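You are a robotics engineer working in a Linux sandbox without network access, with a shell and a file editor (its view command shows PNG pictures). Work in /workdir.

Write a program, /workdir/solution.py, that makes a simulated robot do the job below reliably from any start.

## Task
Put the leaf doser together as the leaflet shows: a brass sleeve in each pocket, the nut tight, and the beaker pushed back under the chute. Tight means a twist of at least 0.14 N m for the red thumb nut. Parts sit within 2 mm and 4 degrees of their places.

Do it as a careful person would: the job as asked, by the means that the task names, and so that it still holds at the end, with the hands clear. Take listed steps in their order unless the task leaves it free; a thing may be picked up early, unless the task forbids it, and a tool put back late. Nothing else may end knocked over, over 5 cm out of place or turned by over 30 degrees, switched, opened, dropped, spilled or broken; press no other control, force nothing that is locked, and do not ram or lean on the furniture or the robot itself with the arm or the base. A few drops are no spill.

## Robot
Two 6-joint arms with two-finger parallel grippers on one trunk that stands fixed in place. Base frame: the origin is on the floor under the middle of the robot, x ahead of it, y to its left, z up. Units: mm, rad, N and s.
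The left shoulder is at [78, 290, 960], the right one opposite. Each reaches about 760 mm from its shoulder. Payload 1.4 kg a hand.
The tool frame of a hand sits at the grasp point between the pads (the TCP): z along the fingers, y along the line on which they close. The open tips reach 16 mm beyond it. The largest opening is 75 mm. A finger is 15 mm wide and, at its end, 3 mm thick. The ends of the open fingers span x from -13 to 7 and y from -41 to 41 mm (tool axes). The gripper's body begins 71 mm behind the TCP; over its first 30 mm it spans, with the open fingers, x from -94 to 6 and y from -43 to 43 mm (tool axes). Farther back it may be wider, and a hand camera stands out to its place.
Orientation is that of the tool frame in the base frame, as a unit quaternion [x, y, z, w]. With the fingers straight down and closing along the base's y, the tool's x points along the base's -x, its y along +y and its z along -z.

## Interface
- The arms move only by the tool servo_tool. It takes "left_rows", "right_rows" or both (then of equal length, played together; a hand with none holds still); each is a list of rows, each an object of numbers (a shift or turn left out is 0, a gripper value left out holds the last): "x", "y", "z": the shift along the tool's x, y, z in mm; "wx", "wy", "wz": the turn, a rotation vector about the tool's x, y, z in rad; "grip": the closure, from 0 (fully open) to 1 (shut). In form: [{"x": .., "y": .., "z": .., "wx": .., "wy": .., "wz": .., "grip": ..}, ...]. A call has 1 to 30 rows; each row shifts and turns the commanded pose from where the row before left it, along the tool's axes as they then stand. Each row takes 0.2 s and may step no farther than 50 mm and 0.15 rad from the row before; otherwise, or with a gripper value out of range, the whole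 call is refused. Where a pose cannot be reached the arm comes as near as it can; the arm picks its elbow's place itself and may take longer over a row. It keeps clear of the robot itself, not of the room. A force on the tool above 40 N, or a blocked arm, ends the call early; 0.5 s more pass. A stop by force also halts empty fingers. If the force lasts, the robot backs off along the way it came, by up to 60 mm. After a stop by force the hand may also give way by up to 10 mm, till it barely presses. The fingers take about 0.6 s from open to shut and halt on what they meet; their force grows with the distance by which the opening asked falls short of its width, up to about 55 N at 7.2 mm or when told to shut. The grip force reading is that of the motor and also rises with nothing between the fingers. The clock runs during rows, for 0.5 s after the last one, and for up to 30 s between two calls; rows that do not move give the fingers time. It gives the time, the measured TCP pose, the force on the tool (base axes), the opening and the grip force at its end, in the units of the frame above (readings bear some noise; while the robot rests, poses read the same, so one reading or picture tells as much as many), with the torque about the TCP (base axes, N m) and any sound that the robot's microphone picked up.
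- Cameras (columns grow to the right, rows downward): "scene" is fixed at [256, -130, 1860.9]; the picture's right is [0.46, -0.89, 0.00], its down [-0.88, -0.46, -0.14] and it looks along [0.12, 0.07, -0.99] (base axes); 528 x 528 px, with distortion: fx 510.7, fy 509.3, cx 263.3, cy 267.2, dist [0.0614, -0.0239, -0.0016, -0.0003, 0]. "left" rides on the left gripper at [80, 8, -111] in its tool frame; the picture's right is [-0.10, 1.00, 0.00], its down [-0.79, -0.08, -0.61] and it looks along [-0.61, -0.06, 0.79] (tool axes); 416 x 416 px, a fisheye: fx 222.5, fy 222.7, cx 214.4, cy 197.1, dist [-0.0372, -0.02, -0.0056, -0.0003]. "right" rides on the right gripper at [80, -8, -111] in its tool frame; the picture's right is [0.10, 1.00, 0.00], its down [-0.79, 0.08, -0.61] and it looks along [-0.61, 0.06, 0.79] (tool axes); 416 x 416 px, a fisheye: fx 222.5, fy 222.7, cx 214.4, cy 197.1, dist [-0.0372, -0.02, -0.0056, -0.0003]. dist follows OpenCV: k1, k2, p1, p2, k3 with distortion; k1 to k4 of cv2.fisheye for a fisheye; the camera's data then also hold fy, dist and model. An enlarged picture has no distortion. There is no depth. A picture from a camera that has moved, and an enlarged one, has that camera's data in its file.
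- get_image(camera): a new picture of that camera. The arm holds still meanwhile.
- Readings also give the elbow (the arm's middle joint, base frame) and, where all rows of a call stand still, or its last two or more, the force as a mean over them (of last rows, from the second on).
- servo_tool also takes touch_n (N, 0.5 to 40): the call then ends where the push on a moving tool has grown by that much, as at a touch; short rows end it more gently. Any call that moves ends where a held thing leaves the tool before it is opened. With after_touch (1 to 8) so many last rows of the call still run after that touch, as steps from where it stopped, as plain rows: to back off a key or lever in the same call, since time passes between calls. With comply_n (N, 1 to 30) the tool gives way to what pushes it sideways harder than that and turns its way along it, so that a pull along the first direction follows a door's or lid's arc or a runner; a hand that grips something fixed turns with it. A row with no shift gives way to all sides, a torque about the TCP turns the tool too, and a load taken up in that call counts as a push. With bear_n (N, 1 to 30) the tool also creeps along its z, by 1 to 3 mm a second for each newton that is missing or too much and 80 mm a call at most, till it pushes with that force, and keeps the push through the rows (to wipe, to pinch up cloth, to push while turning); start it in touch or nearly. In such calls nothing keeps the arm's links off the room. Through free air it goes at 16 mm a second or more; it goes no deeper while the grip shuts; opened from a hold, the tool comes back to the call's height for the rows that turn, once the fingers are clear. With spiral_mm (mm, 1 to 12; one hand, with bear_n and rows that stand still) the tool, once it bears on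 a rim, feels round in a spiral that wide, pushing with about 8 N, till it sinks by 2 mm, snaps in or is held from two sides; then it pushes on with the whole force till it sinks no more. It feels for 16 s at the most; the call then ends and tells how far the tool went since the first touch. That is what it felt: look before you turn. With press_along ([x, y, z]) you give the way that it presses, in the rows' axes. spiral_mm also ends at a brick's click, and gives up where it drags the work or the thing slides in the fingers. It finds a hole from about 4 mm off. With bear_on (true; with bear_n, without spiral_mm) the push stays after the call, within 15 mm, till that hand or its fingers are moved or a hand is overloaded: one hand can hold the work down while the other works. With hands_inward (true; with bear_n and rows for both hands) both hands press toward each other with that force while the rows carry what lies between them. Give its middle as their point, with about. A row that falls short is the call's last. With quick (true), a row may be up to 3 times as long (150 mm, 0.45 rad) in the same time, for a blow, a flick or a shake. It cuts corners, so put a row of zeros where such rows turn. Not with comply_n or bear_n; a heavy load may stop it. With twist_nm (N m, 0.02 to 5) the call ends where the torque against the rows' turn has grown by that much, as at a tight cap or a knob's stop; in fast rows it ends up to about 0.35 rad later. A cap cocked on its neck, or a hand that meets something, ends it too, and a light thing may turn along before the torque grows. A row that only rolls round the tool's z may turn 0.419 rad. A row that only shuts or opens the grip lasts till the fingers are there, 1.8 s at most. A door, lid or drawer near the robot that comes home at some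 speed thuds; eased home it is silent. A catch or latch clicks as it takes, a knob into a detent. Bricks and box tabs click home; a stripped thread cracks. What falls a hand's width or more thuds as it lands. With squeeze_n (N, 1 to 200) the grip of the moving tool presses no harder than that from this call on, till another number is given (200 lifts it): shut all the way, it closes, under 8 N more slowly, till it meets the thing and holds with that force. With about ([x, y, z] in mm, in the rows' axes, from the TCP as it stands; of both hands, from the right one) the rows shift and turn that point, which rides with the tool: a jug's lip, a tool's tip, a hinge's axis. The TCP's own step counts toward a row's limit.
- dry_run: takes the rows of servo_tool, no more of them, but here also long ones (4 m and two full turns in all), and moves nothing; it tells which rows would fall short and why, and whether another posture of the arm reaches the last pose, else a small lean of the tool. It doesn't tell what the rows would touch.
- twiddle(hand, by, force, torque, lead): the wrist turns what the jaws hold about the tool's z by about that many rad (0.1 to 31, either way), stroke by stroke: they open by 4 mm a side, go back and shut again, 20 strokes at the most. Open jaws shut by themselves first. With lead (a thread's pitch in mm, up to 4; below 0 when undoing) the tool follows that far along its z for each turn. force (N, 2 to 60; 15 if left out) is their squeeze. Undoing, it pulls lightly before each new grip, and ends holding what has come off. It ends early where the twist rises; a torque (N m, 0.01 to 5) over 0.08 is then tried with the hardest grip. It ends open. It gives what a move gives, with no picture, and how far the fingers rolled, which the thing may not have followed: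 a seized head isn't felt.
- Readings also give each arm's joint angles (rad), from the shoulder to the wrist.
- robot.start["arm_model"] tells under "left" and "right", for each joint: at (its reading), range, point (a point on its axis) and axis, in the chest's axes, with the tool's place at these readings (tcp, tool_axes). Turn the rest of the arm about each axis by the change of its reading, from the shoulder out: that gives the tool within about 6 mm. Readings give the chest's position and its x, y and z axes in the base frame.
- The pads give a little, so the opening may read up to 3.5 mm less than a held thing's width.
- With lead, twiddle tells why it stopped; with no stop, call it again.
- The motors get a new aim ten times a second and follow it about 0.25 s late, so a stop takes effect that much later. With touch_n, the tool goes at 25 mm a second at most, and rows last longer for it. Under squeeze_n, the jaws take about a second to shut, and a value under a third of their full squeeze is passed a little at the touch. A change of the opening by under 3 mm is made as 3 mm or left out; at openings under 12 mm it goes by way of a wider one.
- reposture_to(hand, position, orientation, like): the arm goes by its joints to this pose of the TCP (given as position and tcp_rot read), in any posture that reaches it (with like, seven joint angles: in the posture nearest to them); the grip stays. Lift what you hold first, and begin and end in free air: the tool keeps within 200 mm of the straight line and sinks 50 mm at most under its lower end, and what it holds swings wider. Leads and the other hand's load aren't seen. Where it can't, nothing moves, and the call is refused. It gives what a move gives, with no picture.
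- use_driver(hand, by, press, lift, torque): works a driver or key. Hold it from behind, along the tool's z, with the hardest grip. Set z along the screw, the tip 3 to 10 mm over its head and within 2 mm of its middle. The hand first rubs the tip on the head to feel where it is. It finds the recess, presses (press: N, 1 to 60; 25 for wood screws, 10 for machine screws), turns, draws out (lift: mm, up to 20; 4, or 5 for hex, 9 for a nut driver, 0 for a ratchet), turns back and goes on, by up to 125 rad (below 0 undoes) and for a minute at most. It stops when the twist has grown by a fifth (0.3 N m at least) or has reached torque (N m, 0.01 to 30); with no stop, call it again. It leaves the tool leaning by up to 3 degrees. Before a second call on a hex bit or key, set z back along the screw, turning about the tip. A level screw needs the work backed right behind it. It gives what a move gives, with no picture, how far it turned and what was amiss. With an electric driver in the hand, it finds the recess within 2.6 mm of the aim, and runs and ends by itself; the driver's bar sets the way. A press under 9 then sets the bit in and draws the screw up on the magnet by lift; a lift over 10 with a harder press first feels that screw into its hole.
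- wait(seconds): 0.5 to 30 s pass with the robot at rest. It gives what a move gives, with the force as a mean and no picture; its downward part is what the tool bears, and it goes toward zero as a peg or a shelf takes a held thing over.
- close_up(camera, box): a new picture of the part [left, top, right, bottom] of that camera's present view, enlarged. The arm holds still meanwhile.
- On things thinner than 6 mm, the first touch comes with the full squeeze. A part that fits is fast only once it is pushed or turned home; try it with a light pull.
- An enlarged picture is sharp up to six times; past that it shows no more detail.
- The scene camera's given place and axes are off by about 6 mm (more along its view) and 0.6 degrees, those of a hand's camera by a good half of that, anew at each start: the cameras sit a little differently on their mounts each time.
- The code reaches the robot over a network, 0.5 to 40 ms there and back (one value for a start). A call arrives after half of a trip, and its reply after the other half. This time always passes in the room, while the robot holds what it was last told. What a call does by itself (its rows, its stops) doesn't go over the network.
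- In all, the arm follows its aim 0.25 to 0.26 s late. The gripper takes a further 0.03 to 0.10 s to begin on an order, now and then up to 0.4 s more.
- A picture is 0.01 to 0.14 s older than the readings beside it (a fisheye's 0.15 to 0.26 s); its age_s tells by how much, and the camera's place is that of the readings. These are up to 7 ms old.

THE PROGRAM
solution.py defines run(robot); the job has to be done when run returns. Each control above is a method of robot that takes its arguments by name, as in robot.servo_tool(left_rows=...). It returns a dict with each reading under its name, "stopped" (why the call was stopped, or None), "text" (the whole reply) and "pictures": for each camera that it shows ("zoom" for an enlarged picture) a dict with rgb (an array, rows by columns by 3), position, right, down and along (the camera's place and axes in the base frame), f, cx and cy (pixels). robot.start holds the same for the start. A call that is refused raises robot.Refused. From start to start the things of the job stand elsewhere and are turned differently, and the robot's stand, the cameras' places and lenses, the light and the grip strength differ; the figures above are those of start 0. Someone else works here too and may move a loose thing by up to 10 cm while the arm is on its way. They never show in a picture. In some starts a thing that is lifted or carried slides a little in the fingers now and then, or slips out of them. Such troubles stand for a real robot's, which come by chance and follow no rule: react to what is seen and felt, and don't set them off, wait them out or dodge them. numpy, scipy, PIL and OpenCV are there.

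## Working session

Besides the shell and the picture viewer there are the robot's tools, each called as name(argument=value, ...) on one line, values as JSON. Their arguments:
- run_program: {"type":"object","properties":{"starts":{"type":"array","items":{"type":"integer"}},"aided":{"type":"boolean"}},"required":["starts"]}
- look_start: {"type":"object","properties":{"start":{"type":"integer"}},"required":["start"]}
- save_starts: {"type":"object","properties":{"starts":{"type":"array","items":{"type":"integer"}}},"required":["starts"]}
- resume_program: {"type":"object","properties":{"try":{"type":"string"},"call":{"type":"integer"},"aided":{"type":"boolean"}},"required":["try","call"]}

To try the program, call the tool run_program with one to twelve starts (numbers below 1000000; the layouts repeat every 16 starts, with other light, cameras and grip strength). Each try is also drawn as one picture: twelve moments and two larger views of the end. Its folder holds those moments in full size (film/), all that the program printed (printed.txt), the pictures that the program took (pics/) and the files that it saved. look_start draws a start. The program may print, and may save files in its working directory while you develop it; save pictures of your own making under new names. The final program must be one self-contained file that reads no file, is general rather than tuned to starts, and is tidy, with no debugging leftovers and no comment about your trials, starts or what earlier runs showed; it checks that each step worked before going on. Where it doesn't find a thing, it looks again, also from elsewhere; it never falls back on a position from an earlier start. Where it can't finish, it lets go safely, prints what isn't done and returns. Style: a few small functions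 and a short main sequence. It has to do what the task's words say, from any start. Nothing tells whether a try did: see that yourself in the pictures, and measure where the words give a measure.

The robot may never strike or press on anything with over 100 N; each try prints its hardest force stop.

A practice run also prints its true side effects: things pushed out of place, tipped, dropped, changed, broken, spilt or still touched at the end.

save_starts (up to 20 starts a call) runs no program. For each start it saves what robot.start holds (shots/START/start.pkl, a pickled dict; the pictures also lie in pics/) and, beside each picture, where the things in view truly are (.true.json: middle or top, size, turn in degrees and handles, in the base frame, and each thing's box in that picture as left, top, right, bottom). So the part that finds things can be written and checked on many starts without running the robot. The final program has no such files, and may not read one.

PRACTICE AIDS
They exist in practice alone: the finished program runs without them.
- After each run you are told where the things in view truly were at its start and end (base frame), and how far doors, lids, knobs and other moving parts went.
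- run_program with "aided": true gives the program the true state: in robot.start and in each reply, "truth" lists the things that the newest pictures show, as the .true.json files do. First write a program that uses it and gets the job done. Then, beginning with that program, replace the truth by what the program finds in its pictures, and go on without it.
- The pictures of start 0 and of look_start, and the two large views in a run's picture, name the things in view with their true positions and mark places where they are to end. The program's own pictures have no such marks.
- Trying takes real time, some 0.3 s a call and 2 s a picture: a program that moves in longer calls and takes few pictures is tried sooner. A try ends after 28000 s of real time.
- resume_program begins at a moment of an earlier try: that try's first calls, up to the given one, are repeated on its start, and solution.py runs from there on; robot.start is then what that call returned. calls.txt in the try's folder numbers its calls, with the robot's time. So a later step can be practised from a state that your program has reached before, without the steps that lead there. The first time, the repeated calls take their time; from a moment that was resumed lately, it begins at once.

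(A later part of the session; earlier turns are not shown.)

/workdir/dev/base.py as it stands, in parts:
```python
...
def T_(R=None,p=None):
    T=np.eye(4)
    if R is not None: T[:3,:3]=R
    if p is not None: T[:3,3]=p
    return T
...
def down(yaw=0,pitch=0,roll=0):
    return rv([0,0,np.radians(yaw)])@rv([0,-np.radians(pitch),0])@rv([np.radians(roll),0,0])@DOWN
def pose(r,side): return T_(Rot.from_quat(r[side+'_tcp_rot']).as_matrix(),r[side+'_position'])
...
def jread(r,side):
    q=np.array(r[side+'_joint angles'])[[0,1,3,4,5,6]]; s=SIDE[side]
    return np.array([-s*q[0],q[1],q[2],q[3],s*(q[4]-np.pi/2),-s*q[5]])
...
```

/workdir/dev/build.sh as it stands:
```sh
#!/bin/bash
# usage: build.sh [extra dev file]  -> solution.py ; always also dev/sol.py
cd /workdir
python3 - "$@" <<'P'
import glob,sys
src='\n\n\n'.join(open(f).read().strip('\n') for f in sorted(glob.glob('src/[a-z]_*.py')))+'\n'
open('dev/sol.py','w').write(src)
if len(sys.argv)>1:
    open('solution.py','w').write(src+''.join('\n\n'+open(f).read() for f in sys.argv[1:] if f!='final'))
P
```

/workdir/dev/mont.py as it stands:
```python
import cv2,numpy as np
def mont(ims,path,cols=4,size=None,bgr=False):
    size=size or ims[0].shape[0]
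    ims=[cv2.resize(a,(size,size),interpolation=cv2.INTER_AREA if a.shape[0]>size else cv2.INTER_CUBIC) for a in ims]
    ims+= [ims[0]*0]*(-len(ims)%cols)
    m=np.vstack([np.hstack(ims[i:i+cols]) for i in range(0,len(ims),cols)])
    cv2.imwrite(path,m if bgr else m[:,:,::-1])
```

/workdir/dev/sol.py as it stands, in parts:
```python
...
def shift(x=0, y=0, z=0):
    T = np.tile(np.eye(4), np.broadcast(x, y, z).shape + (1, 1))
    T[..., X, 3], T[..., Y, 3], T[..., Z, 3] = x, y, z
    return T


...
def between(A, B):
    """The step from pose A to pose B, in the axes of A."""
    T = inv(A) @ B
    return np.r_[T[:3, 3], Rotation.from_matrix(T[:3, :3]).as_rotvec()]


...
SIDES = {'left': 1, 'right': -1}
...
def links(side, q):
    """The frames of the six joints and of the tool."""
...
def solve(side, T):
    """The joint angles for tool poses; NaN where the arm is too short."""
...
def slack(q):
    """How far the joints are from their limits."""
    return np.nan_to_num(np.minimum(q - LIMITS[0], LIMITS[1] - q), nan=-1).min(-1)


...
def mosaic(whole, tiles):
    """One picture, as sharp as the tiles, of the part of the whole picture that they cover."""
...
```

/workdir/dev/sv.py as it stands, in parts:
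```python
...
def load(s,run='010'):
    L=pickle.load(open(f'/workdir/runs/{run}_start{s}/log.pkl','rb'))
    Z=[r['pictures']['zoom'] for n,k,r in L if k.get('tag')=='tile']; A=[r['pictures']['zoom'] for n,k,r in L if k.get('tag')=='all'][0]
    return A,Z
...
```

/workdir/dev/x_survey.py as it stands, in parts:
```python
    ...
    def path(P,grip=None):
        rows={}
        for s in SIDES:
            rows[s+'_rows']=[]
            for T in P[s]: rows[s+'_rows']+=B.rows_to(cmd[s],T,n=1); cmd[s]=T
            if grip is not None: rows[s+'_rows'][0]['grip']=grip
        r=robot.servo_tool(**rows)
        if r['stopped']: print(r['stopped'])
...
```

```bash
cd /workdir; cat dev/base.py dev/x_survey.py dev/sv.py dev/sv4.py dev/lay.py dev/dv.py
```

```text
import numpy as np, cv2, pickle, time
from scipy.spatial.transform import Rotation as Rot
np.set_printoptions(precision=2,suppress=True,linewidth=170)
def T_(R=None,p=None):
    T=np.eye(4)
    if R is not None: T[:3,:3]=R
    if p is not None: T[:3,3]=p
    return T
def rv(v): return Rot.from_rotvec(v).as_matrix()
def lg(R): return Rot.from_matrix(R).as_rotvec()
DOWN=np.diag([-1.,1,-1])
def down(yaw=0,pitch=0,roll=0):
    return rv([0,0,np.radians(yaw)])@rv([0,-np.radians(pitch),0])@rv([np.radians(roll),0,0])@DOWN
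def pose(r,side): return T_(Rot.from_quat(r[side+'_tcp_rot']).as_matrix(),r[side+'_position'])
def rows_to(A,B,step=40,turn=0.12,n=None):
    w=lg(A[:3,:3].T@B[:3,:3]); d=B[:3,3]-A[:3,3]
    n=n or int(max(1,np.ceil(np.linalg.norm(d)/step),np.ceil(np.linalg.norm(w)/turn)))
    rows=[]
    for i in range(n):
        s=(A[:3,:3]@rv(w*i/n)).T@d/n
        rows.append(dict(x=s[0],y=s[1],z=s[2],wx=w[0]/n,wy=w[1]/n,wz=w[2]/n))
    return [{k:float(v) for k,v in r.items()} for r in rows]
class Log:
    def __init__(s,robot): s.r=robot; s.log=[('start',{},robot.start)]; s.start=robot.start; s.Refused=robot.Refused
    def __getattr__(s,name):
        def f(**kw):
            t=time.time(); r=getattr(s.r,name)(**kw); s.log.append((name,kw,r)); return r
        return f
    def save(s): pickle.dump(s.log,open('log.pkl','wb'))

LIM=np.array([[-2.58,2.58],[-1.535,2.059],[0.035,3.054],[-1.535,1.535],[-1.535,1.535],[-2.059,2.059]])
SIDE={'left':1,'right':-1}
UP,FX,FZ,WR,TZ,TX=264.,245.,60.,74.1,166.3,44.
TOOL=np.array([[0,0,1.],[0,1,0],[-1,0,0]])
def rx(a): c,s=np.cos(a),np.sin(a); return np.array([[1,0,0],[0,c,-s],[0,s,c]])
def ry(a): c,s=np.cos(a),np.sin(a); return np.array([[c,0,s],[0,1,0],[-s,0,c]])
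def rz(a): c,s=np.cos(a),np.sin(a); return np.array([[c,-s,0],[s,c,0],[0,0,1]])
def fk(side,q):
    R=rz(q[0]); p=np.array([60,300*SIDE[side],960.])+R@[20,0,0]
    R=R@ry(q[1]); p=p+R@[0,0,UP]
    R=R@ry(q[2]-np.pi/2); p=p+R@[FX,0,FZ]
    R=R@ry(q[3]); p=p+R@[WR,0,0]
    R=R@rz(q[4])@rx(q[5])@TOOL
    return T_(R,p+R@[TX,0,TZ])
def ik(side,T):
    R=T[:3,:3]; w=T[:3,3]-R@[TX,0,TZ]-[60,300*SIDE[side],960.]
    q0=np.arctan2(w[1],w[0]); M=rz(-q0)@R@TOOL.T
    bend=np.arctan2(-M[2,0],M[0,0]); q4=np.arcsin(np.clip(M[1,0],-1,1)); q5=np.arctan2(-M[1,2],M[1,1])
    r=np.hypot(w[0],w[1])-20-WR*np.cos(bend); h=w[2]+WR*np.sin(bend)
    F=np.hypot(FX,FZ); c=(r*r+h*h-UP*UP-F*F)/(2*UP*F)
    if abs(c)>1: return None
    e=np.arccos(c); q1=np.arctan2(r,h)-np.arctan2(F*np.sin(e),UP+F*c); q2=e+np.arctan2(FZ,FX)
    return np.array([q0,q1,q2,bend-q1-q2+np.pi/2,q4,q5])
def jread(r,side):
    q=np.array(r[side+'_joint angles'])[[0,1,3,4,5,6]]; s=SIDE[side]
    return np.array([-s*q[0],q[1],q[2],q[3],s*(q[4]-np.pi/2),-s*q[5]])
def reach(side,T,m=0.03):
    q=ik(side,T)
    return q is not None and (q>LIM[:,0]+m).all() and (q<LIM[:,1]-m).all() and q[2]>0.45
def campose(p): 
    R=np.array([p['right'],p['down'],p['along']]).T
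    return T_(Rot.from_matrix(R).as_matrix(),p['position'])
def project(p,X):
    X=np.atleast_2d(X); m=p.get('model'); fy=p.get('fy',p['f'])
    if m=='fisheye':
        r=np.hypot(X[:,0],X[:,1])+1e-9; t=np.arctan2(r,X[:,2]); k=p['dist']; t2=t*t
        u=X[:,:2]*(t*(1+t2*(k[0]+t2*(k[1]+t2*(k[2]+t2*k[3]))))/r)[:,None]
    else:
        u=X[:,:2]/X[:,2:]
        if m=='radial':
            k=p['dist']; r2=(u*u).sum(1); x,y=u.T
            u=u*(1+r2*(k[0]+r2*(k[1]+r2*k[4])))[:,None]+np.c_[2*k[2]*x*y+k[3]*(r2+2*x*x),k[2]*(r2+2*y*y)+2*k[3]*x*y]
    return u*[p['f'],fy]+[p['cx'],p['cy']]
def app(T,X): return np.asarray(X)@T[:3,:3].T+T[:3,3]
inv=np.linalg.inv
import sys, pickle; sys.path.insert(0,'/workdir/dev')
import base as B
def run(robot):
    robot=B.Log(robot); cmd={s:B.pose(robot.start,s) for s in SIDES}
    mount={s:inv(cmd[s])@B.campose(robot.start['pictures'][s]) for s in SIDES}
    def path(P,grip=None):
        rows={}
        for s in SIDES:
            rows[s+'_rows']=[]
            for T in P[s]: rows[s+'_rows']+=B.rows_to(cmd[s],T,n=1); cmd[s]=T
            if grip is not None: rows[s+'_rows'][0]['grip']=grip
        r=robot.servo_tool(**rows)
        if r['stopped']: print(r['stopped'])
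    def joint(Q,n): path({s:links(SIDES[s],np.linspace(solve(SIDES[s],cmd[s]),Q[s],n+1)[1:])[-1] for s in SIDES})
    joint({s:np.array([0.2*SIDES[s],-.3,1.7,1.2,0,0]) for s in SIDES},20)
    for g in (0,.6,1):
        path({s:[cmd[s]]*6 for s in SIDES},g)
        for s in SIDES:
            p=robot.start['pictures'][s]; u=B.project(p,B.app(inv(mount[s]),[0,0,0]))[0]; h=78 if g==0 else 45
            robot.close_up(camera=s,box=[int(u[0]-h),int(u[1]-h),int(u[0]+h),int(u[1]+h)]); robot.log[-1][1].update(tag='finger',mount=mount[s],grip=g)
    joint({s:np.array([1.8*SIDES[s],-.4,1.9,1.3,0,0]) for s in SIDES},20)
    p=robot.get_image(camera='scene')['pictures']['scene']
    robot.close_up(camera='scene',box=[0,0,528,528]); robot.log[-1][1]['tag']='all'
    g=np.array([[x,y,745] for x in range(280,801,20) for y in range(-500,561,20)]); u=B.project(p,B.app(inv(B.campose(p)),g))
    side=int(300*p['f']/norm(p['position']-[500,0,740])); u=u[(u>0).all(1)&(u<528).all(1)]; lo=u.min(0)
    for c in np.unique(((u-lo)//(side-6)).astype(int),axis=0):
        a=np.clip(lo+c*(side-6)-3,0,528-side).astype(int)
        robot.close_up(camera='scene',box=[int(a[0]),int(a[1]),int(a[0]+side),int(a[1]+side)]); robot.log[-1][1]['tag']='tile'
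    robot.save()
from dv import *
from lay import truth,SH
def load(s,run='010'):
    L=pickle.load(open(f'/workdir/runs/{run}_start{s}/log.pkl','rb'))
    Z=[r['pictures']['zoom'] for n,k,r in L if k.get('tag')=='tile']; A=[r['pictures']['zoom'] for n,k,r in L if k.get('tag')=='all'][0]
    return A,Z
STARTS=[8,15,6,17,18,19,20,21,23,25,26,27]
XY={0:(455,-10),1:(455,40),2:(455,90),3:(555,-10),4:(505,40),5:(555,-60),6:(505,40),7:(505,-60),8:(455,-60),9:(505,-60),10:(605,-60),11:(505,40),12:(505,40),13:(505,-10),14:(455,-60),15:(505,-60)}
def bench(s): return shift(XY[s%16][0]+12.5,XY[s%16][1],740)
def union(*shapes):
    u=Shape(shapes[0].spacing)
    for s in shapes:
        u.curve(s.points,s.tangents)
        for a in ('walls','holes','blocks','solids'): getattr(u,a).extend(getattr(s,a))
    return u
if __name__=='__main__':
    ims=[]; B=union(SHAPES['stand'],SHAPES['board']); reg={}
    for s in STARTS:
        t=time.time(); A,Zs=load(s); v=View(mosaic(A,Zs)); K=camera_pose(A); t1=time.time()
        C,H,q=fit([v],B,inv(K)@bench(s),spread(12,12,10,.012,.012,.012)); reg[s]=C
        print(s,v.size,'%.2f'%q,between(bench(s),K@C)*[1,1,1,57,57,57],'%.1f %.1f'%(t1-t,time.time()-t1))
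        if s in (8,23,25,27):
            g=np.stack(np.meshgrid(np.arange(800,-900,-1.),np.arange(650,-260,-1.)),-1)[...,::-1]
            u=v.pixels(carry(C,np.c_[g.reshape(-1,2),np.full(g.size//2,-10)])).reshape(g.shape).astype(np.float32)
            im=cv2.remap(draw(v,B,C,k=1,r=8),u,None,cv2.INTER_LINEAR)
            for x in range(-200,601,100): cv2.line(im,(0,650-x),(20,650-x),(255,0,0)); 
            cv2.line(im,(0,650+172),(1700,650+172),(255,0,0))
            ims.append(cv2.resize(im,None,fx=.6,fy=.6,interpolation=cv2.INTER_AREA))
    pickle.dump(reg,open('/workdir/dev/reg.pkl','wb'))
    cv2.imwrite('/workdir/pics/a.png',np.vstack([np.hstack(ims[:2]),np.hstack(ims[2:])])[...,::-1])
from sv import *
from multiprocessing import Pool
cv2.setNumThreads(1)
reg=pickle.load(open('/workdir/dev/reg.pkl','rb'))
def crop(sight,p,txt):
    v=sight.view; C=inv(sight.camera)@p.pose; m=carry(C,p.shape.middle); u=v.pixels(m)[0]; h=(p.shape.radius*1.3+8)*v.f/m[0,2]; k=110/h
    M=np.array([[k,0,110-k*u[0]],[0,k,110-k*u[1]]]); im=cv2.warpAffine(np.clip(v.rgb,0,255).astype(np.uint8),M,(220,220),flags=cv2.INTER_LINEAR)
    for x,y in outline(v,p.shape,C,(),150)[1]@M[:,:2].T+M[:,2]: cv2.circle(im,(int(x*16),int(y*16)),9,(0,255,0),-1,cv2.LINE_AA,4)
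    return cv2.putText(im,txt,(2,14),0,.5,(255,255,255),1,cv2.LINE_AA)
def one(s):
    t0=time.time(); A,Zs=load(s); v=View(mosaic(A,Zs)); sight=Sight(v,bench(s)@inv(reg[s])); b=Bench(bench(s))
    T=locate(sight,SHAPES['leaflet'],b.pose@shift(230,0,-10)@spin(Z,np.radians(np.arange(-40,41,3))),260,8); b.fixtures.append(Thing('leaflet',T))
    b.search(sight,COLOURS); out='%d %.0fs '%(s,time.time()-t0); tr=[t for t in truth(s%16) if SH.get(t['name']) in COLOURS]; ims=[]
    for t in tr:
        k=SH[t['name']]; p=min(b.all(k),key=lambda p:norm(p.middle-t['centre']),default=None)
        if p is None or norm(p.middle-t['centre'])>25:
            out+=' MISSING %s'%k; q=Thing(k,shift(*(t['centre']-SHAPES[k].middle))); ims.append(crop(sight,q,'%d missed %s %.2f'%(s,k,max([sc for sc,p in b.judged[k] if norm(p.middle-t['centre'])<20],default=0)))); continue
        e=norm(p.middle-t['centre']); dt=np.degrees(tilt(p.pose))-t['tilt']
        out+=' %s%.2f'%(k[:2],p.score)+(' [e%.0f t%.0f/%d]'%(e,dt,t['tilt']) if e>3 or abs(dt)>4 else '')
        if e>6 or abs(dt)>8: ims.append(crop(sight,p,'%d off %s %.2f'%(s,k,p.score)))
    for p in b.parts:
        if min(norm(p.middle-t['centre']) for t in tr if SH[t['name']]==p.kind)>25: ims.append(crop(sight,p,'%d FALSE %s %.2f'%(s,p.kind,p.score)))
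    out+='\n      false: '+' '.join('%s%.2f'%(k[:2],max([sc for sc,p in j if min(norm(p.middle-t['centre']) for t in tr if SH[t['name']]==k)>25],default=0)) for k,j in b.judged.items())
    return out,ims
if __name__=='__main__':
    ims=[]
    for o,i in Pool(2).imap(one,[int(a) for a in sys.argv[1:]] or STARTS): print(o); ims+=i
    if ims: mont(ims[:40],'/workdir/pics/a.png',8,220)
import pickle,json,glob
SH={'brass dosing sleeve':'sleeve','catch beaker':'beaker','copper chute':'chute','doser board':'board','doser stand':'stand','dosing wheel':'wheel','hopper lid':'lid','red thumb nut':'nut','steel hopper':'hopper','wheel cover':'cover'}
def truth(s):
    out={}
    for f in glob.glob(f'/workdir/shots/{s}/pics/*.true.json'):
        d=json.load(open(f)); d=d if isinstance(d,list) else d.get('things',d)
        for t in d: out[t['name'],tuple(t['centre'])]=t
    return sorted(out.values(),key=lambda t:(t['name'],t['centre']))
if __name__=='__main__':
  for s in range(16):
    print(s,' '.join('%s(%d,%d,%d%s)'%(SH.get(t['name'],t['name'])[:3],*t['centre'],(' T%d Y%d'%(t['tilt'],t['yaw']) if t['tilt'] else ' Y%d'%t['yaw'] if 'cover' in t['name'] else '')) for t in truth(s) if 'board' not in t['name']))
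import sys,pickle,glob,time; sys.path.insert(0,'/workdir/dev')
import sol; from sol import *
from mont import mont
np.set_printoptions(precision=2,suppress=True,linewidth=200)
def canvas(view,k=2): return cv2.resize(np.clip(view.rgb,0,255).astype(np.uint8),None,fx=k,fy=k,interpolation=cv2.INTER_CUBIC)
def draw(view,shape,C,im=None,k=2,col=(0,255,0),covers=(),r=12):
    if im is None: im=canvas(view,k)
    for x,y in (outline(view,shape,C,covers,3000)[1]+.5)*k-.5: cv2.circle(im,(int(x*16),int(y*16)),r,col,-1,cv2.LINE_AA,4)
    return im
def bundle(make,par,obs,free,sigmas=(5,3,2,1.5,1,1,.8),sd=1.0,quiet=False):
    """obs: dicts(views=[(view,kwargs)],C,sd,covers)"""
    par=dict(par); p0=dict(par)
    for o in obs: o.setdefault('prior',o['C'].copy())
    m=len(free)
    for sigma in sigmas:
        sets=[]; cache={}
        for o in obs:
            rows=[]; C=o['C']; eye=inv(C)[:3,3]
            for v,kw in o['views']:
                key=str(kw)
                if key not in cache: cache[key]=[make(**par,**kw)]+[make(**{**par,k:par[k]+1e-4},**kw) for k in free]
                sh,*shs=cache[key]; P,D=sh.edges(eye); k=v.shows(carry(C,P))&~sh.hides(P,eye)
                for other,T in o.get('covers',()): k&=~other.hides(carry(inv(T)@C,P),inv(T)[:3,3])
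                if k.sum()<5: continue
                u=v.pixels(carry(C,P[k])); t=v.pixels(carry(C,P[k]+.1*D[k]))-u; n=t[:,::-1]*(-1,1)/(norm(t,axis=1,keepdims=True)+1e-9)
                J=np.zeros((k.sum(),m+6))
                for j,s2 in enumerate(shs):
                    P2,_=s2.edges(eye)
                    if len(P2)==len(P): J[:,j]=((v.pixels(carry(C,P2[k]))-u)*n).sum(1)*1e4
                for j,e in enumerate(np.eye(6)*1e-4): J[:,m+j]=((v.pixels(carry(C@step(e),P[k]))-u)*n).sum(1)*1e4
                rows.append((J,*v.peaks(u,n,3*sigma+1.5)))
            sets.append([np.vstack(a) for a in zip(*rows)])
        N=m+6*len(obs); info=np.diag(np.r_[[1/sd**2]*m,np.concatenate([1/np.array(o['sd'],float)**2 for o in obs])])
        e=np.r_[[par[k]-p0[k] for k in free],np.concatenate([between(o['prior'],o['C']) for o in obs])]; x=np.zeros(N)
        for _ in range(6):
            H=info.copy(); g=-info@e
            for i,(J,d,w) in enumerate(sets):
                ix=np.r_[:m,m+6*i:m+6*i+6]; p=w*np.exp(-.5*((d-(J@x[ix])[:,None])/sigma)**2); W=1/(p.sum(1)+.3)/(8*sigma**2)
                H[np.ix_(ix,ix)]+=J.T@(J*(W*p.sum(1))[:,None]); g[ix]+=J.T@(W*(p*d).sum(1)); obs[i]['q']=p.max(1).mean()
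            x=np.linalg.solve(H,g)
        for j,k in enumerate(free): par[k]+=x[j]
        for i,o in enumerate(obs): o['C']=o['C']@step(x[m+6*i:m+6*i+6])
    s=np.sqrt(np.diag(inv(H)))
    if not quiet: print(' '.join('%s=%.2f(%.2f)'%(k,par[k],s[j]) for j,k in enumerate(free)),'q %.2f'%np.mean([o['q'] for o in obs]))
    return par
```

View /workdir/start0/pics/000_scene.png

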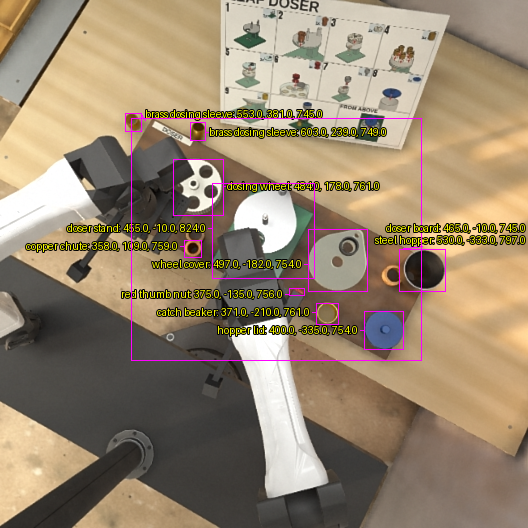

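```bash
cd /workdir; cat dev/cal2.py | head -80; cat dev/fr1.py | head -60; cat start0/pics/000_scene.json | head -50; ls shots/0 shots/0/pics
```

```text
import sys; sys.path.insert(0,'dev')
from vis import *
from scipy.optimize import least_squares
D=pickle.load(open('dev/cal1.pkl','rb'))
def chain(side,q):
    R=rz(q[0]); p0=np.array([60,300*SIDE[side],960.]); A=[R[:,2]]; P=[p0]
    p=p0+R@[20,0,0]; A.append(R[:,1]); P.append(p); R=R@ry(q[1]); p=p+R@[0,0,UP]; A.append(R[:,1]); P.append(p)
    R=R@ry(q[2]-np.pi/2); p=p+R@[FX,0,FZ]; A.append(R[:,1]); P.append(p); R=R@ry(q[3]); p=p+R@[WR,0,0]; A.append(R[:,2]); P.append(p)
    R=R@rz(q[4]); A.append(R[:,0]); P.append(p); R=R@rx(q[5])@TOOL
    return np.array(A),np.array(P),T_(R,p+R@[TX,0,TZ])
def grav(side,q):
    A,P,T=chain(side,q); M=[(1,1.3,(P[1]+P[2])/2),(2,1.0,(P[2]+P[3])/2),(3,.45,(P[3]+P[4])/2),(5,1.0,app(T,[-38,0,-105]))]
    return np.array([sum(np.cross(c-P[j],[0,0,-9.81e-3*m])@A[j] for k,m,c in M if k>=j) for j in range(6)])
if __name__=='__main__':
  for key,obs in D.items():
    side=key[1]
    for o in obs:
        o['g']=grav(side,o['q']); o['mount']=inv(o['read'])@o['cam']; qc=ik(side,o['cmd']); o['dir']=np.sign(o['q']-o['qp']); o['err']=qc-o['q']
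    M0=obs[0]['mount']; M0=T_(Rot.from_matrix([o['mount'][:3,:3] for o in obs]).mean().as_matrix(),np.mean([o['mount'][:3,3] for o in obs],0))
    for o in obs: o['q']=ik(side,o['cam']@inv(M0))
    for use in ('o','oc','ocb','ocbs'):
        def res(x,raw=False):
            out=[]
            for o in obs:
                q=o['q']+x[:6]+('c' in use)*x[12:18]*o['g']+('b' in use)*x[18:24]*np.where(abs(o['g'])>.15,np.sign(o['g']),-o['dir'])+('s' in use)*x[24:30]*(o['q']-[0,.4,1.4,.8,0,0])
                C=inv(step_(fk(side,q)@M0,x[6:12]))@o['S']; E=diff(o['C']@T_(None,[0,0,112]),C@T_(None,[0,0,112]))
                out.append(E*[1,1,1,57.3,57.3,57.3])
            out=np.array(out)
            if raw: return out
            return np.r_[(out/[.4,.4,.4,.15,.15,.15]).ravel(),x/np.r_[[.03]*6,[2]*3,[.005]*3,.005,.005,.005,.02,.02,.02,[.01]*6,[.02]*6]]
        r=least_squares(res,np.zeros(30)); x=r.x
        print(key,use,'rms',res(x,True).std(0),end=' ')
        if use=='ocbs' or use=='oc': print('\n   off',np.degrees(x[:6]),'mount',x[6:9],np.degrees(x[9:12]),'comp',np.degrees(x[12:18]),'bl',np.degrees(x[18:24]),'sc',100*x[24:30])
        else: print()
  for key,obs in list(D.items())[:4]:
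    print(key)
    E=np.array([o['err']*o['dir'] for o in obs])*1000; print(' lag med',np.median(E,0),'sd',E.std(0))
  for o in D[2,'right']: print(o['err']*1000,np.degrees(o['q']-o['qp']).round(),o['g'])
import sys; sys.path.insert(0,'dev')
from base import *
np.set_printoptions(precision=1,linewidth=220)
side='right'
for s in (0,7):
    L=pickle.load(open(f'runs/008_start{s}/log.pkl','rb')); L=[x for x in L if x[0]=='servo_tool']
    q0=L[0][1]['q']; print('q0',q0)
    for j in range(5):
        R=[(k['q'],ik(side,pose(r,side)),jread(r,side)) for n,k,r in L if k['tag']==('ramp',j)]
        print(j,'read',' '.join('%.0f'%((c[j]-q0[j])*1000) for a,b,c in R)); print('   lag',' '.join('%.0f'%((a[j]-c[j])*1000) for a,b,c in R))
    for n,k,r in L:
        if k['tag'][0]=='dither' and s==0: print(k['tag'][1:],(jread(r,side)-q0)*1000,np.array(r['right_position'])-fk(side,q0)[:3,3],r['right_contact_force'])
{"position": [256.0, -130.0, 1860.9], "right": [0.4639, -0.8859, 0.0], "down": [-0.877, -0.4593, -0.1408], "along": [0.1247, 0.0653, -0.99], "f": 510.7, "cx": 263.3, "cy": 267.2, "fy": 509.3, "dist": [0.0614, -0.0239, -0.0016, -0.0003, 0], "model": "radial", "age_s": 0.065}shots/0:
pics
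start.pkl

shots/0/pics:
000_left.json
000_left.png
000_left.true.json
000_right.json
000_right.png
000_right.true.json
000_scene.json
000_scene.png
000_scene.true.json
```

```bash
cd /workdir; export OMP_NUM_THREADS=1 OPENBLAS_NUM_THREADS=1; python3 dev/lay.py; ls pics; cat shots/0/pics/000_scene.true.json | head -c 1500; echo; cat runs/010_start8/printed.txt; cat runs/010_start8/calls.txt | head -30
```

```text
0 sle(378,206,755) sle(419,281,755) sle(455,366,745) sle(553,381,745) sle(603,239,749 T23 Y157) bea(371,-210,761) chu(358,109,759) sta(455,-10,824) whe(484,178,761) lid(400,-335,754) nut(375,-135,756) hop(530,-333,797) cov(497,-182,754 Y-98)
1 sle(311,253,744 T90 Y-95) sle(442,446,745) sle(445,382,755) sle(504,433,745) sle(569,419,745) bea(330,-176,757 T20 Y128) chu(390,175,759) sta(455,40,824) whe(526,259,761) lid(382,-326,753 T16 Y100) nut(375,-85,756) hop(478,-370,765 T78 Y109) cov(497,-132,754 Y-98)
2 sle(377,310,755) sle(396,396,755) sle(434,484,744 T90 Y178) sle(510,474,745) sle(603,397,745) bea(334,-92,758 T26 Y52) chu(390,225,759) sta(455,90,824) whe(499,262,761) lid(336,-261,752 T14 Y-132) nut(408,-120,756) hop(533,-324,762 T72 Y9) cov(540,-109,754 Y-114)
3 sle(476,366,745) sle(480,190,755) sle(576,241,755) sle(578,321,755) sle(648,366,745) bea(471,-210,761) chu(452,105,759) sta(555,-10,824) whe(692,158,760 T9 Y177) lid(458,-332,754) nut(512,-153,756) hop(595,-369,797) cov(650,-201,754 Y-130)
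4 sle(356,310,744 T90 Y-81) sle(426,385,755) sle(555,426,745) sle(628,333,755) sle(668,410,744 T90 Y118) bea(404,-190,761) chu(410,254,759) sta(505,40,824) whe(550,240,761) lid(399,-328,753 T15 Y-28) nut(416,-102,756) hop(574,-291,797) cov(547,-132,754 Y-98)
5 sle(412,76,744 T90 Y-93) sle(461,206,755) sle(512,248,755) sle(571,321,745) sle(721,269,744 T90 Y-84) bea(434,-287,758 T26 Y27) chu(490,75,759) whe(600,140,761) lid(478,-425,753 T16 Y120) nut(475,-185,756) hop(633,-399,797) cov(597,-232,754 Y-98)
6 sle(436,460,745) sle(481,295,755) sle(515,204,755) sle(548,434,745) sle(603,346,755) bea(383,-156,758 T25 Y143) chu(440,175,759) sta(504,40,824) whe(625,200,761) lid(431,-315,754) nut(355,-77,745 T91 Y87) hop(572,-286,797) cov(547,-132,754 Y-98)
7 sle(355,161,745 T91 Y86) sle(431,339,745) sle(445,221,755) sle(522,277,755) sle(629,241,755) bea(407,-276,761) chu(350,50,744 T92 Y82) sta(505,-60,824) whe(550,140,761) lid(410,-380,754) nut(351,-154,745 T91 Y86) hop(616,-377,797) cov(595,-227,754 Y176)
8 sle(311,136,744 T90 Y-92) sle(393,359,745) sle(428,329,745 T90 Y-2) sle(464,241,755) sle(506,336,745) bea(371,-260,761) chu(352,77,759) sta(455,-60,824) whe(529,111,761) lid(341,-407,754 T17 Y64) nut(380,-194,756) hop(518,-415,797) cov(540,-251,754 Y156)
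9 sle(416,296,755) sle(457,146,755) sle(486,322,745) sle(542,340,744 T90 Y4) sle(577,261,755) bea(421,-260,761) chu(356,135,744 T90 Y-89) whe(616,136,761) lid(441,-403,754) nut(425,-185,756) hop(550,-383,797) cov(547,-232,754 Y-98)
10 sle(511,174,755) sle(525,356,745) sle(542,224,755) sle(549,275,755) sle(618,346,745) bea(521,-260,761) chu(500,113,759) whe(691,175,761) lid(511,-403,754) nut(764,-361,745 T90 Y-82) hop(665,-350,797) cov(647,-232,754 Y-98)
11 sle(430,240,755) sle(454,433,744 T90 Y175) sle(470,293,755) sle(508,354,755) sle(664,416,745 T90 Y124) bea(421,-160,761) chu(403,160,759) sta(505,40,824) whe(577,225,761) lid(385,-254,752 T14 Y-116) nut(524,-260,756) hop(689,-297,762 T72 Y-102) cov(568,-131,754 Y-8)
12 sle(442,230,755) sle(481,445,745) sle(538,353,755) sle(614,429,745) sle(615,344,755) bea(405,-150,761) chu(352,333,744 T92 Y82) sta(505,40,824) whe(550,240,761) lid(390,-289,754 T17 Y36) nut(423,-70,756) hop(601,-374,762 T71 Y-103) cov(547,-132,754 Y-98)
13 sle(421,339,755) sle(436,401,745) sle(443,176,755) sle(507,386,745) sle(566,372,745) bea(421,-210,761) chu(440,125,759) whe(571,169,761) lid(443,-310,754) nut(402,-149,756) hop(597,-344,797) cov(547,-182,754 Y-98)
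14 sle(370,213,755) sle(393,295,755) sle(426,126,755) sle(492,336,745 T90 Y4) sle(568,317,745) bea(371,-260,761) chu(299,140,744 T90 Y91) sta(455,-60,824) whe(558,172,761) lid(364,-394,754) nut(375,-185,756) hop(474,-360,797) cov(497,-232,754 Y-98)
15 sle(430,140,755) sle(430,202,755) sle(454,361,745) sle(572,272,755) sle(657,207,745) bea(416,-245,761) chu(440,75,759) sta(505,-60,824) whe(550,140,761) lid(430,-387,754) nut(425,-185,756) hop(629,-360,797) cov(547,-232,754 Y-98)
a.png
b.png
m0.png
m1.png
m2.png
m3.png
{"time_s": 0.0, "things": [{"name": "copper chute", "centre": [358.0, 109.0, 759.0], "size": [36.0, 36.0, 39.0], "yaw": 41.0, "tilt": 0, "foot_top_z": [740.0, 779.0], "box": [184, 240, 201, 257]}, {"name": "dosing wheel", "centre": [484.0, 178.0, 761.0], "size": [119.0, 119.0, 42.0], "yaw": -101.0, "tilt": 0, "foot_top_z": [740.0, 782.0], "box": [173, 159, 223, 215]}, {"name": "brass dosing sleeve", "centre": [378.0, 206.0, 755.0], "size": [30.0, 30.0, 30.0], "yaw": -168.0, "tilt": 0, "foot_top_z": [740.0, 770.0]}, {"name": "brass dosing sleeve", "centre": [419.0, 281.0, 755.0], "size": [30.0, 30.0, 30.0], "yaw": 20.0, "tilt": 0, "foot_top_z": [740.0, 770.0]}, {"name": "brass dosing sleeve", "centre": [553.0, 381.0, 745.0], "size": [30.0, 30.0, 30.0], "yaw": -97.0, "tilt": 0, "foot_top_z": [730.0, 760.0], "box": [125, 113, 141, 131]}, {"name": "brass dosing sleeve", "centre": [455.0, 366.0, 745.0], "size": [30.0, 30.0, 30.0], "yaw": -5.0, "tilt": 0, "foot_top_z": [730.0, 760.0]}, {"name": "brass dosing sleeve", "centre": [603.0, 239.0, 749.0], "size": [30.0, 30.0, 30.0], "yaw": 157.0, "tilt": 23, "foot_top_z": [728.0, 770.0], "box": [190, 122, 205, 140]}, {"name": "wheel cover", "centre": [497.0, -182.0, 754.0], "size": [124.0, 149.0, 28.0], "yaw": -98.0, "tilt":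 0, "foot_top_z": [740.0, 768.0], "box": [308, 229, 367, 291]}, {"name": "steel hopper", "centre": [530.0, -333.0, 797.0], "size": [80.0, 80.0, 115.0], "yaw": -66.0, "tilt": 0, "foot_top_z": [740.0, 855.0], "box": [39
1 4.7 s servo_tool
2 6.4 s servo_tool
3 6.4 s close_up
4 6.5 s close_up
5 8.4 s servo_tool
6 8.4 s close_up
7 8.5 s close_up
8 10.4 s servo_tool
9 10.4 s close_up
10 10.5 s close_up
11 15.0 s servo_tool
12 15.1 s get_image
13 15.1 s close_up
14 15.1 s close_up
15 15.2 s close_up
16 15.2 s close_up
17 15.3 s close_up
18 15.3 s close_up
19 15.3 s close_up
20 15.4 s close_up
21 15.4 s close_up
```

```bash
cd /workdir; export OMP_NUM_THREADS=1 OPENBLAS_NUM_THREADS=1; cat > dev/t4.py <<'E'
from sv import *
A,Zs=load(8); m=mosaic(A,Zs); print(m['rgb'].shape)
im=np.clip(m['rgb'],0,255).astype(np.uint8)
cv2.imwrite('/workdir/pics/a.png',cv2.resize(im,None,fx=.8,fy=.8,interpolation=cv2.INTER_AREA)[...,::-1])
print(A.keys(), A['rgb'].shape)
L=pickle.load(open(f'/workdir/runs/010_start8/log.pkl','rb'))
print(L[1][2]['text']); print(L[3][2]['text']); print(L[0][2].keys())
E
cd dev; python3 t4.py; ls ../runs/00[3-8]*/pics | head -80
```

```text
(1192, 1439, 3)
dict_keys(['position', 'right', 'down', 'along', 'f', 'cx', 'cy', 'age_s', 'rgb']) (528, 528, 3)
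time_s: 4.7
left_position: [313.7, 349.9, 1083.7]
left_tcp_rot: [-0.099, 0.961, 0.027, 0.257]
left_contact_force: [1.8, -0.6, 1.1]
left_torque: [0.03, 0.04, 0.04]
left_finger_gap: 75.0
left_gripper_force: 0.0
left_joint angles: [-0.19, -0.288, 0.0, 1.689, 1.216, 1.58, 0.014]
left_elbow: [6.0, 290.0, 1213.0]
right_position: [314.4, -352.8, 1084.8]
right_tcp_rot: [0.097, 0.961, -0.028, 0.259]
right_contact_force: [0.5, -0.5, -0.7]
right_torque: [0.02, 0.0, -0.02]
right_finger_gap: 75.0
right_gripper_force: 0.1
right_joint angles: [-0.202, -0.284, 0.0, 1.681, 1.216, 1.573, -0.003]
right_elbow: [7.0, -289.0, 1212.9]
left joints allow a turn about the tool's z of: [2.094, -2.094]
right joints allow a turn about the tool's z of: [2.094, -2.094]
chest position: [-0.1, 0.1, 959.8]
chest axes: [[1.0, 0.0, 0.0], [0.0, 1.0, 0.0], [0.0, 0.0, 1.0]]
2.39 times; it has an f, cx and cy of its own
dict_keys(['stopped', 'text', 'time_s', 'left_position', 'left_tcp_rot', 'left_contact_force', 'left_torque', 'left_finger_gap', 'left_gripper_force', 'left_joint angles', 'left_elbow', 'right_position', 'right_tcp_rot', 'right_contact_force', 'right_torque', 'right_finger_gap', 'right_gripper_force', 'right_joint angles', 'right_elbow', 'chest position', 'chest axes', 'pictures', 'arm_model'])
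../runs/003_start0/pics:
000_left.json
000_left.png
000_right.json
000_right.png
000_scene.json
000_scene.png
001_zoom.json
001_zoom.png
002_zoom.json
002_zoom.png
003_zoom.json
003_zoom.png
004_zoom.json
004_zoom.png
005_zoom.json
005_zoom.png
006_zoom.json
006_zoom.png
007_zoom.json
007_zoom.png
008_zoom.json
008_zoom.png
009_zoom.json
009_zoom.png
010_zoom.json
010_zoom.png
011_zoom.json
011_zoom.png
012_zoom.json
012_zoom.png
013_zoom.json
013_zoom.png
014_zoom.json
014_zoom.png
015_zoom.json
015_zoom.png

../runs/004_start0/pics:
000_left.json
000_left.png
000_right.json
000_right.png
000_scene.json
000_scene.png
075_right.json
075_right.png
076_zoom.json
076_zoom.png

../runs/005_start0/pics:
000_left.json
000_left.png
000_right.json
000_right.png
000_scene.json
000_scene.png
007_right.json
007_right.png
008_zoom.json
008_zoom.png
010_right.json
010_right.png
011_zoom.json
011_zoom.png
016_right.json
016_right.png
017_zoom.json
017_zoom.png
019_right.json
019_right.png
020_zoom.json
020_zoom.png
025_right.json
025_right.png
026_zoom.json
026_zoom.png
028_right.json
028_right.png
029_zoom.json
```

View /workdir/pics/a.png

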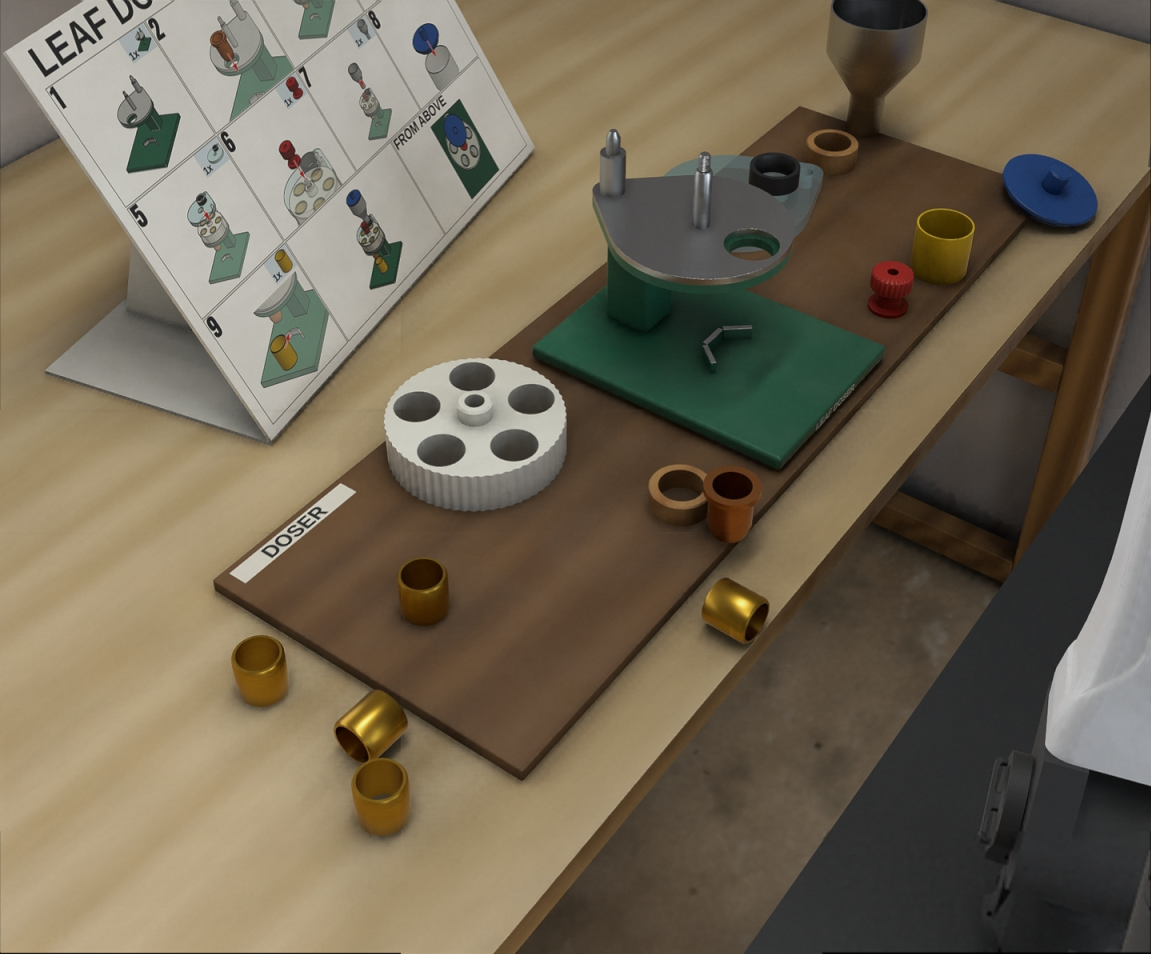

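```bash
cd /workdir; cat > dev/x_rep.py <<'E'
import sys, pickle; sys.path.insert(0,'/workdir/dev')
import base as B
LAG=np.array([4.5,13.5,10.5,10,9.5,6.5])/1000
def run(robot):
    cmd={s:B.pose(robot.start,s) for s in SIDES}; out=[]
    def send(Q):
        rows={}
        for s in SIDES:
            rows[s+'_rows']=[]
            for T in links(SIDES[s],Q[s])[-1]:
                rows[s+'_rows'].append(dict(zip(('x','y','z','wx','wy','wz'),between(cmd[s],T).tolist()))); cmd[s]=T
        r=robot.servo_tool(**rows)
        if r['stopped']: print(r['stopped'])
        return r
    def joint(Q,n): return send({s:np.linspace(solve(SIDES[s],cmd[s]),Q[s],n+1)[1:] for s in SIDES})
    joint({s:np.array([0.2*SIDES[s],-.3,1.7,1.2,0,0]) for s in SIDES},20)
    rng=np.random.default_rng(1)
    for pi,(x,y,z,yaw,pitch) in enumerate([(520,160,930,-15,30),(600,170,930,-25,48),(400,300,860,20,5),(480,170,930,-15,80)]):
        G={s:B.T_(B.down(yaw*SIDES[s],pitch),[x,y*SIDES[s],z]) for s in SIDES}
        joint({s:solve(SIDES[s],shift(z=40)@G[s]) for s in SIDES},15)
        for n in (2,4,8,16):
            for rep in range(8):
                Q={};goal={};W={};D={}
                for s in SIDES:
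                    T=shift(*rng.uniform(-2,2,3))@G[s]
                    q=solve(SIDES[s],shift(z=np.linspace(40,0,n+1))@T); d=np.sign(q[-1]-q[-2]+1e-9)
                    d[[0,4,5]]=1
                    fade=np.clip(1-np.linspace(0,1,n+1)*2,0,1)[:,None]
                    need=(0.025-(q[n//2]-q[0])*d).clip(0)
                    Q[s]=q+d*LAG-fade*d*need; goal[s]=q[-1]; D[s]=(q[-1]-q[0],d)
                    W[s]=np.vstack([np.linspace(solve(SIDES[s],cmd[s]),Q[s][0]-2*d*LAG,4)[1:],[Q[s][0]-2*d*LAG]*1,Q[s]])
                r=send(W)
                for s in SIDES: out.append(dict(side=s,pi=pi,n=n,goal=goal[s],D=D[s],q=B.jread(r,s),T=B.pose(r,s),cmd=cmd[s],F=r[s+'_contact_force'],M=r[s+'_torque']))
    pickle.dump(out,open('rep.pkl','wb'))
E
dev/build.sh dev/x_rep.py; export OMP_NUM_THREADS=1; cd dev; python3 -c "
from dv import *; import base as B
for x,y,z,yaw,pitch in [(520,160,930,-15,30),(600,170,930,-25,48),(400,300,860,20,5),(480,170,930,-15,80)]:
    T=B.T_(B.down(yaw,pitch),[x,y,z]); q=solve(1,shift(z=np.array([0,45]))@T); print(q[0],slack(q),(q[0]-q[1])*1000)
"
```

```text
[-0.3   0.51  1.42  0.69  0.02 -0.03] [0.85 0.67] [   0.      6.38  169.11 -175.5     0.      0.  ]
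[-0.2   0.57  1.46  0.28 -0.18  0.16] [1.06 0.93] [   0.     27.14  138.09 -165.23    0.      0.  ]
[ 0.03  0.42  1.78  0.85  0.03 -0.32] [0.68 0.52] [   0.     52.67  112.55 -165.22    0.      0.  ]
[-0.32  0.17  2.59 -1.02  0.06 -0.01] [0.46 0.53] [   0.    171.41   71.47 -242.88    0.      0.  ]
```

run_program(starts=[3,10])

```text
start 3: the program ran to its end; ended at 406 s after 133 calls; force stops 0; side effects: none; picture: runs/011_start3/film.png
truly, at the start (base frame, mm): copper chute middle [452.0, 105.0, 759.0], turned 38.0 degrees; dosing wheel middle [692.0, 158.0, 760.0], turned 177.0 degrees; brass dosing sleeve middle [480.0, 190.0, 755.0], turned -90.0 degrees; brass dosing sleeve middle [576.0, 241.0, 755.0], turned 114.0 degrees; brass dosing sleeve middle [476.0, 366.0, 745.0], turned 134.0 degrees; brass dosing sleeve middle [648.0, 366.0, 745.0], turned 178.0 degrees; brass dosing sleeve middle [578.0, 321.0, 755.0], turned 13.0 degrees; wheel cover middle [650.0, -201.0, 754.0], turned -130.0 degrees; steel hopper middle [595.0, -369.0, 797.0], turned 60.0 degrees; hopper lid middle [458.0, -332.0, 754.0], turned 26.0 degrees; catch beaker middle [471.0, -210.0, 761.0], turned -90.0 degrees; red thumb nut middle [512.0, -153.0, 756.0], turned 18.0 degrees; doser stand middle [555.0, -10.0, 824.0], turned -90.0 degrees; doser board middle [565.0, -10.0, 745.0], turned -90.0 degrees
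truly, at the end (base frame, mm): copper chute middle [452.0, 105.0, 759.0], turned 38.0 degrees; dosing wheel middle [692.0, 158.0, 760.0], turned 177.0 degrees; brass dosing sleeve middle [480.0, 190.0, 755.0], turned -90.0 degrees; brass dosing sleeve middle [576.0, 241.0, 755.0], turned 114.0 degrees; brass dosing sleeve middle [476.0, 366.0, 745.0], turned 134.0 degrees; brass dosing sleeve middle [648.0, 366.0, 745.0], turned 178.0 degrees; brass dosing sleeve middle [578.0, 321.0, 755.0], turned 13.0 degrees; wheel cover middle [650.0, -201.0, 754.0], turned -130.0 degrees; steel hopper middle [595.0, -369.0, 797.0], turned 60.0 degrees; hopper lid middle [458.0, -332.0, 754.0], turned 26.0 degrees; catch beaker middle [471.0, -210.0, 761.0], turned -90.0 degrees; red thumb nut middle [512.0, -153.0, 756.0], turned 18.0 degrees; doser stand middle [555.0, -10.0, 824.0], turned -90.0 degrees; doser board middle [565.0, -10.0, 745.0], turned -90.0 degrees; leaf doser leaflet middle [891.0, -21.0, 863.0], turned -94.0 degrees

start 10: the program ran to its end; ended at 406 s after 133 calls; force stops 0; side effects: none; picture: runs/011_start10/film.png
truly, at the start (base frame, mm): copper chute middle [500.0, 113.0, 759.0], turned 172.0 degrees; dosing wheel middle [691.0, 175.0, 761.0], turned -51.0 degrees; brass dosing sleeve middle [511.0, 174.0, 755.0], turned 148.0 degrees; brass dosing sleeve middle [542.0, 224.0, 755.0], turned -7.0 degrees; brass dosing sleeve middle [618.0, 346.0, 745.0], turned 142.0 degrees; brass dosing sleeve middle [525.0, 356.0, 745.0], turned 64.0 degrees; brass dosing sleeve middle [549.0, 275.0, 755.0], turned -94.0 degrees; wheel cover middle [647.0, -232.0, 754.0], turned -98.0 degrees; steel hopper middle [665.0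, -350.0, 797.0], turned -90.0 degrees; hopper lid middle [511.0, -403.0, 754.0], turned 68.0 degrees; catch beaker middle [521.0, -260.0, 761.0], turned -90.0 degrees; red thumb nut middle [764.0, -361.0, 745.0], turned -82.0 degrees
truly, at the end (base frame, mm): copper chute middle [500.0, 113.0, 759.0], turned 172.0 degrees; dosing wheel middle [691.0, 175.0, 761.0], turned -51.0 degrees; brass dosing sleeve middle [511.0, 174.0, 755.0], turned 148.0 degrees; brass dosing sleeve middle [542.0, 224.0, 755.0], turned -7.0 degrees; brass dosing sleeve middle [618.0, 346.0, 745.0], turned 142.0 degrees; brass dosing sleeve middle [525.0, 356.0, 745.0], turned 64.0 degrees; brass dosing sleeve middle [549.0, 275.0, 755.0], turned -94.0 degrees; wheel cover middle [647.0, -232.0, 754.0], turned -98.0 degrees; steel hopper middle [665.0, -350.0, 797.0], turned -90.0 degrees; hopper lid middle [511.0, -403.0, 754.0], turned 68.0 degrees; catch beaker middle [521.0, -260.0, 761.0], turned -90.0 degrees; red thumb nut middle [764.0, -361.0, 745.0], turned -82.0 degrees; doser stand middle [605.0, -60.0, 824.0], turned -90.0 degrees; doser board middle [615.0, -60.0, 745.0], turned -90.0 degrees
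```

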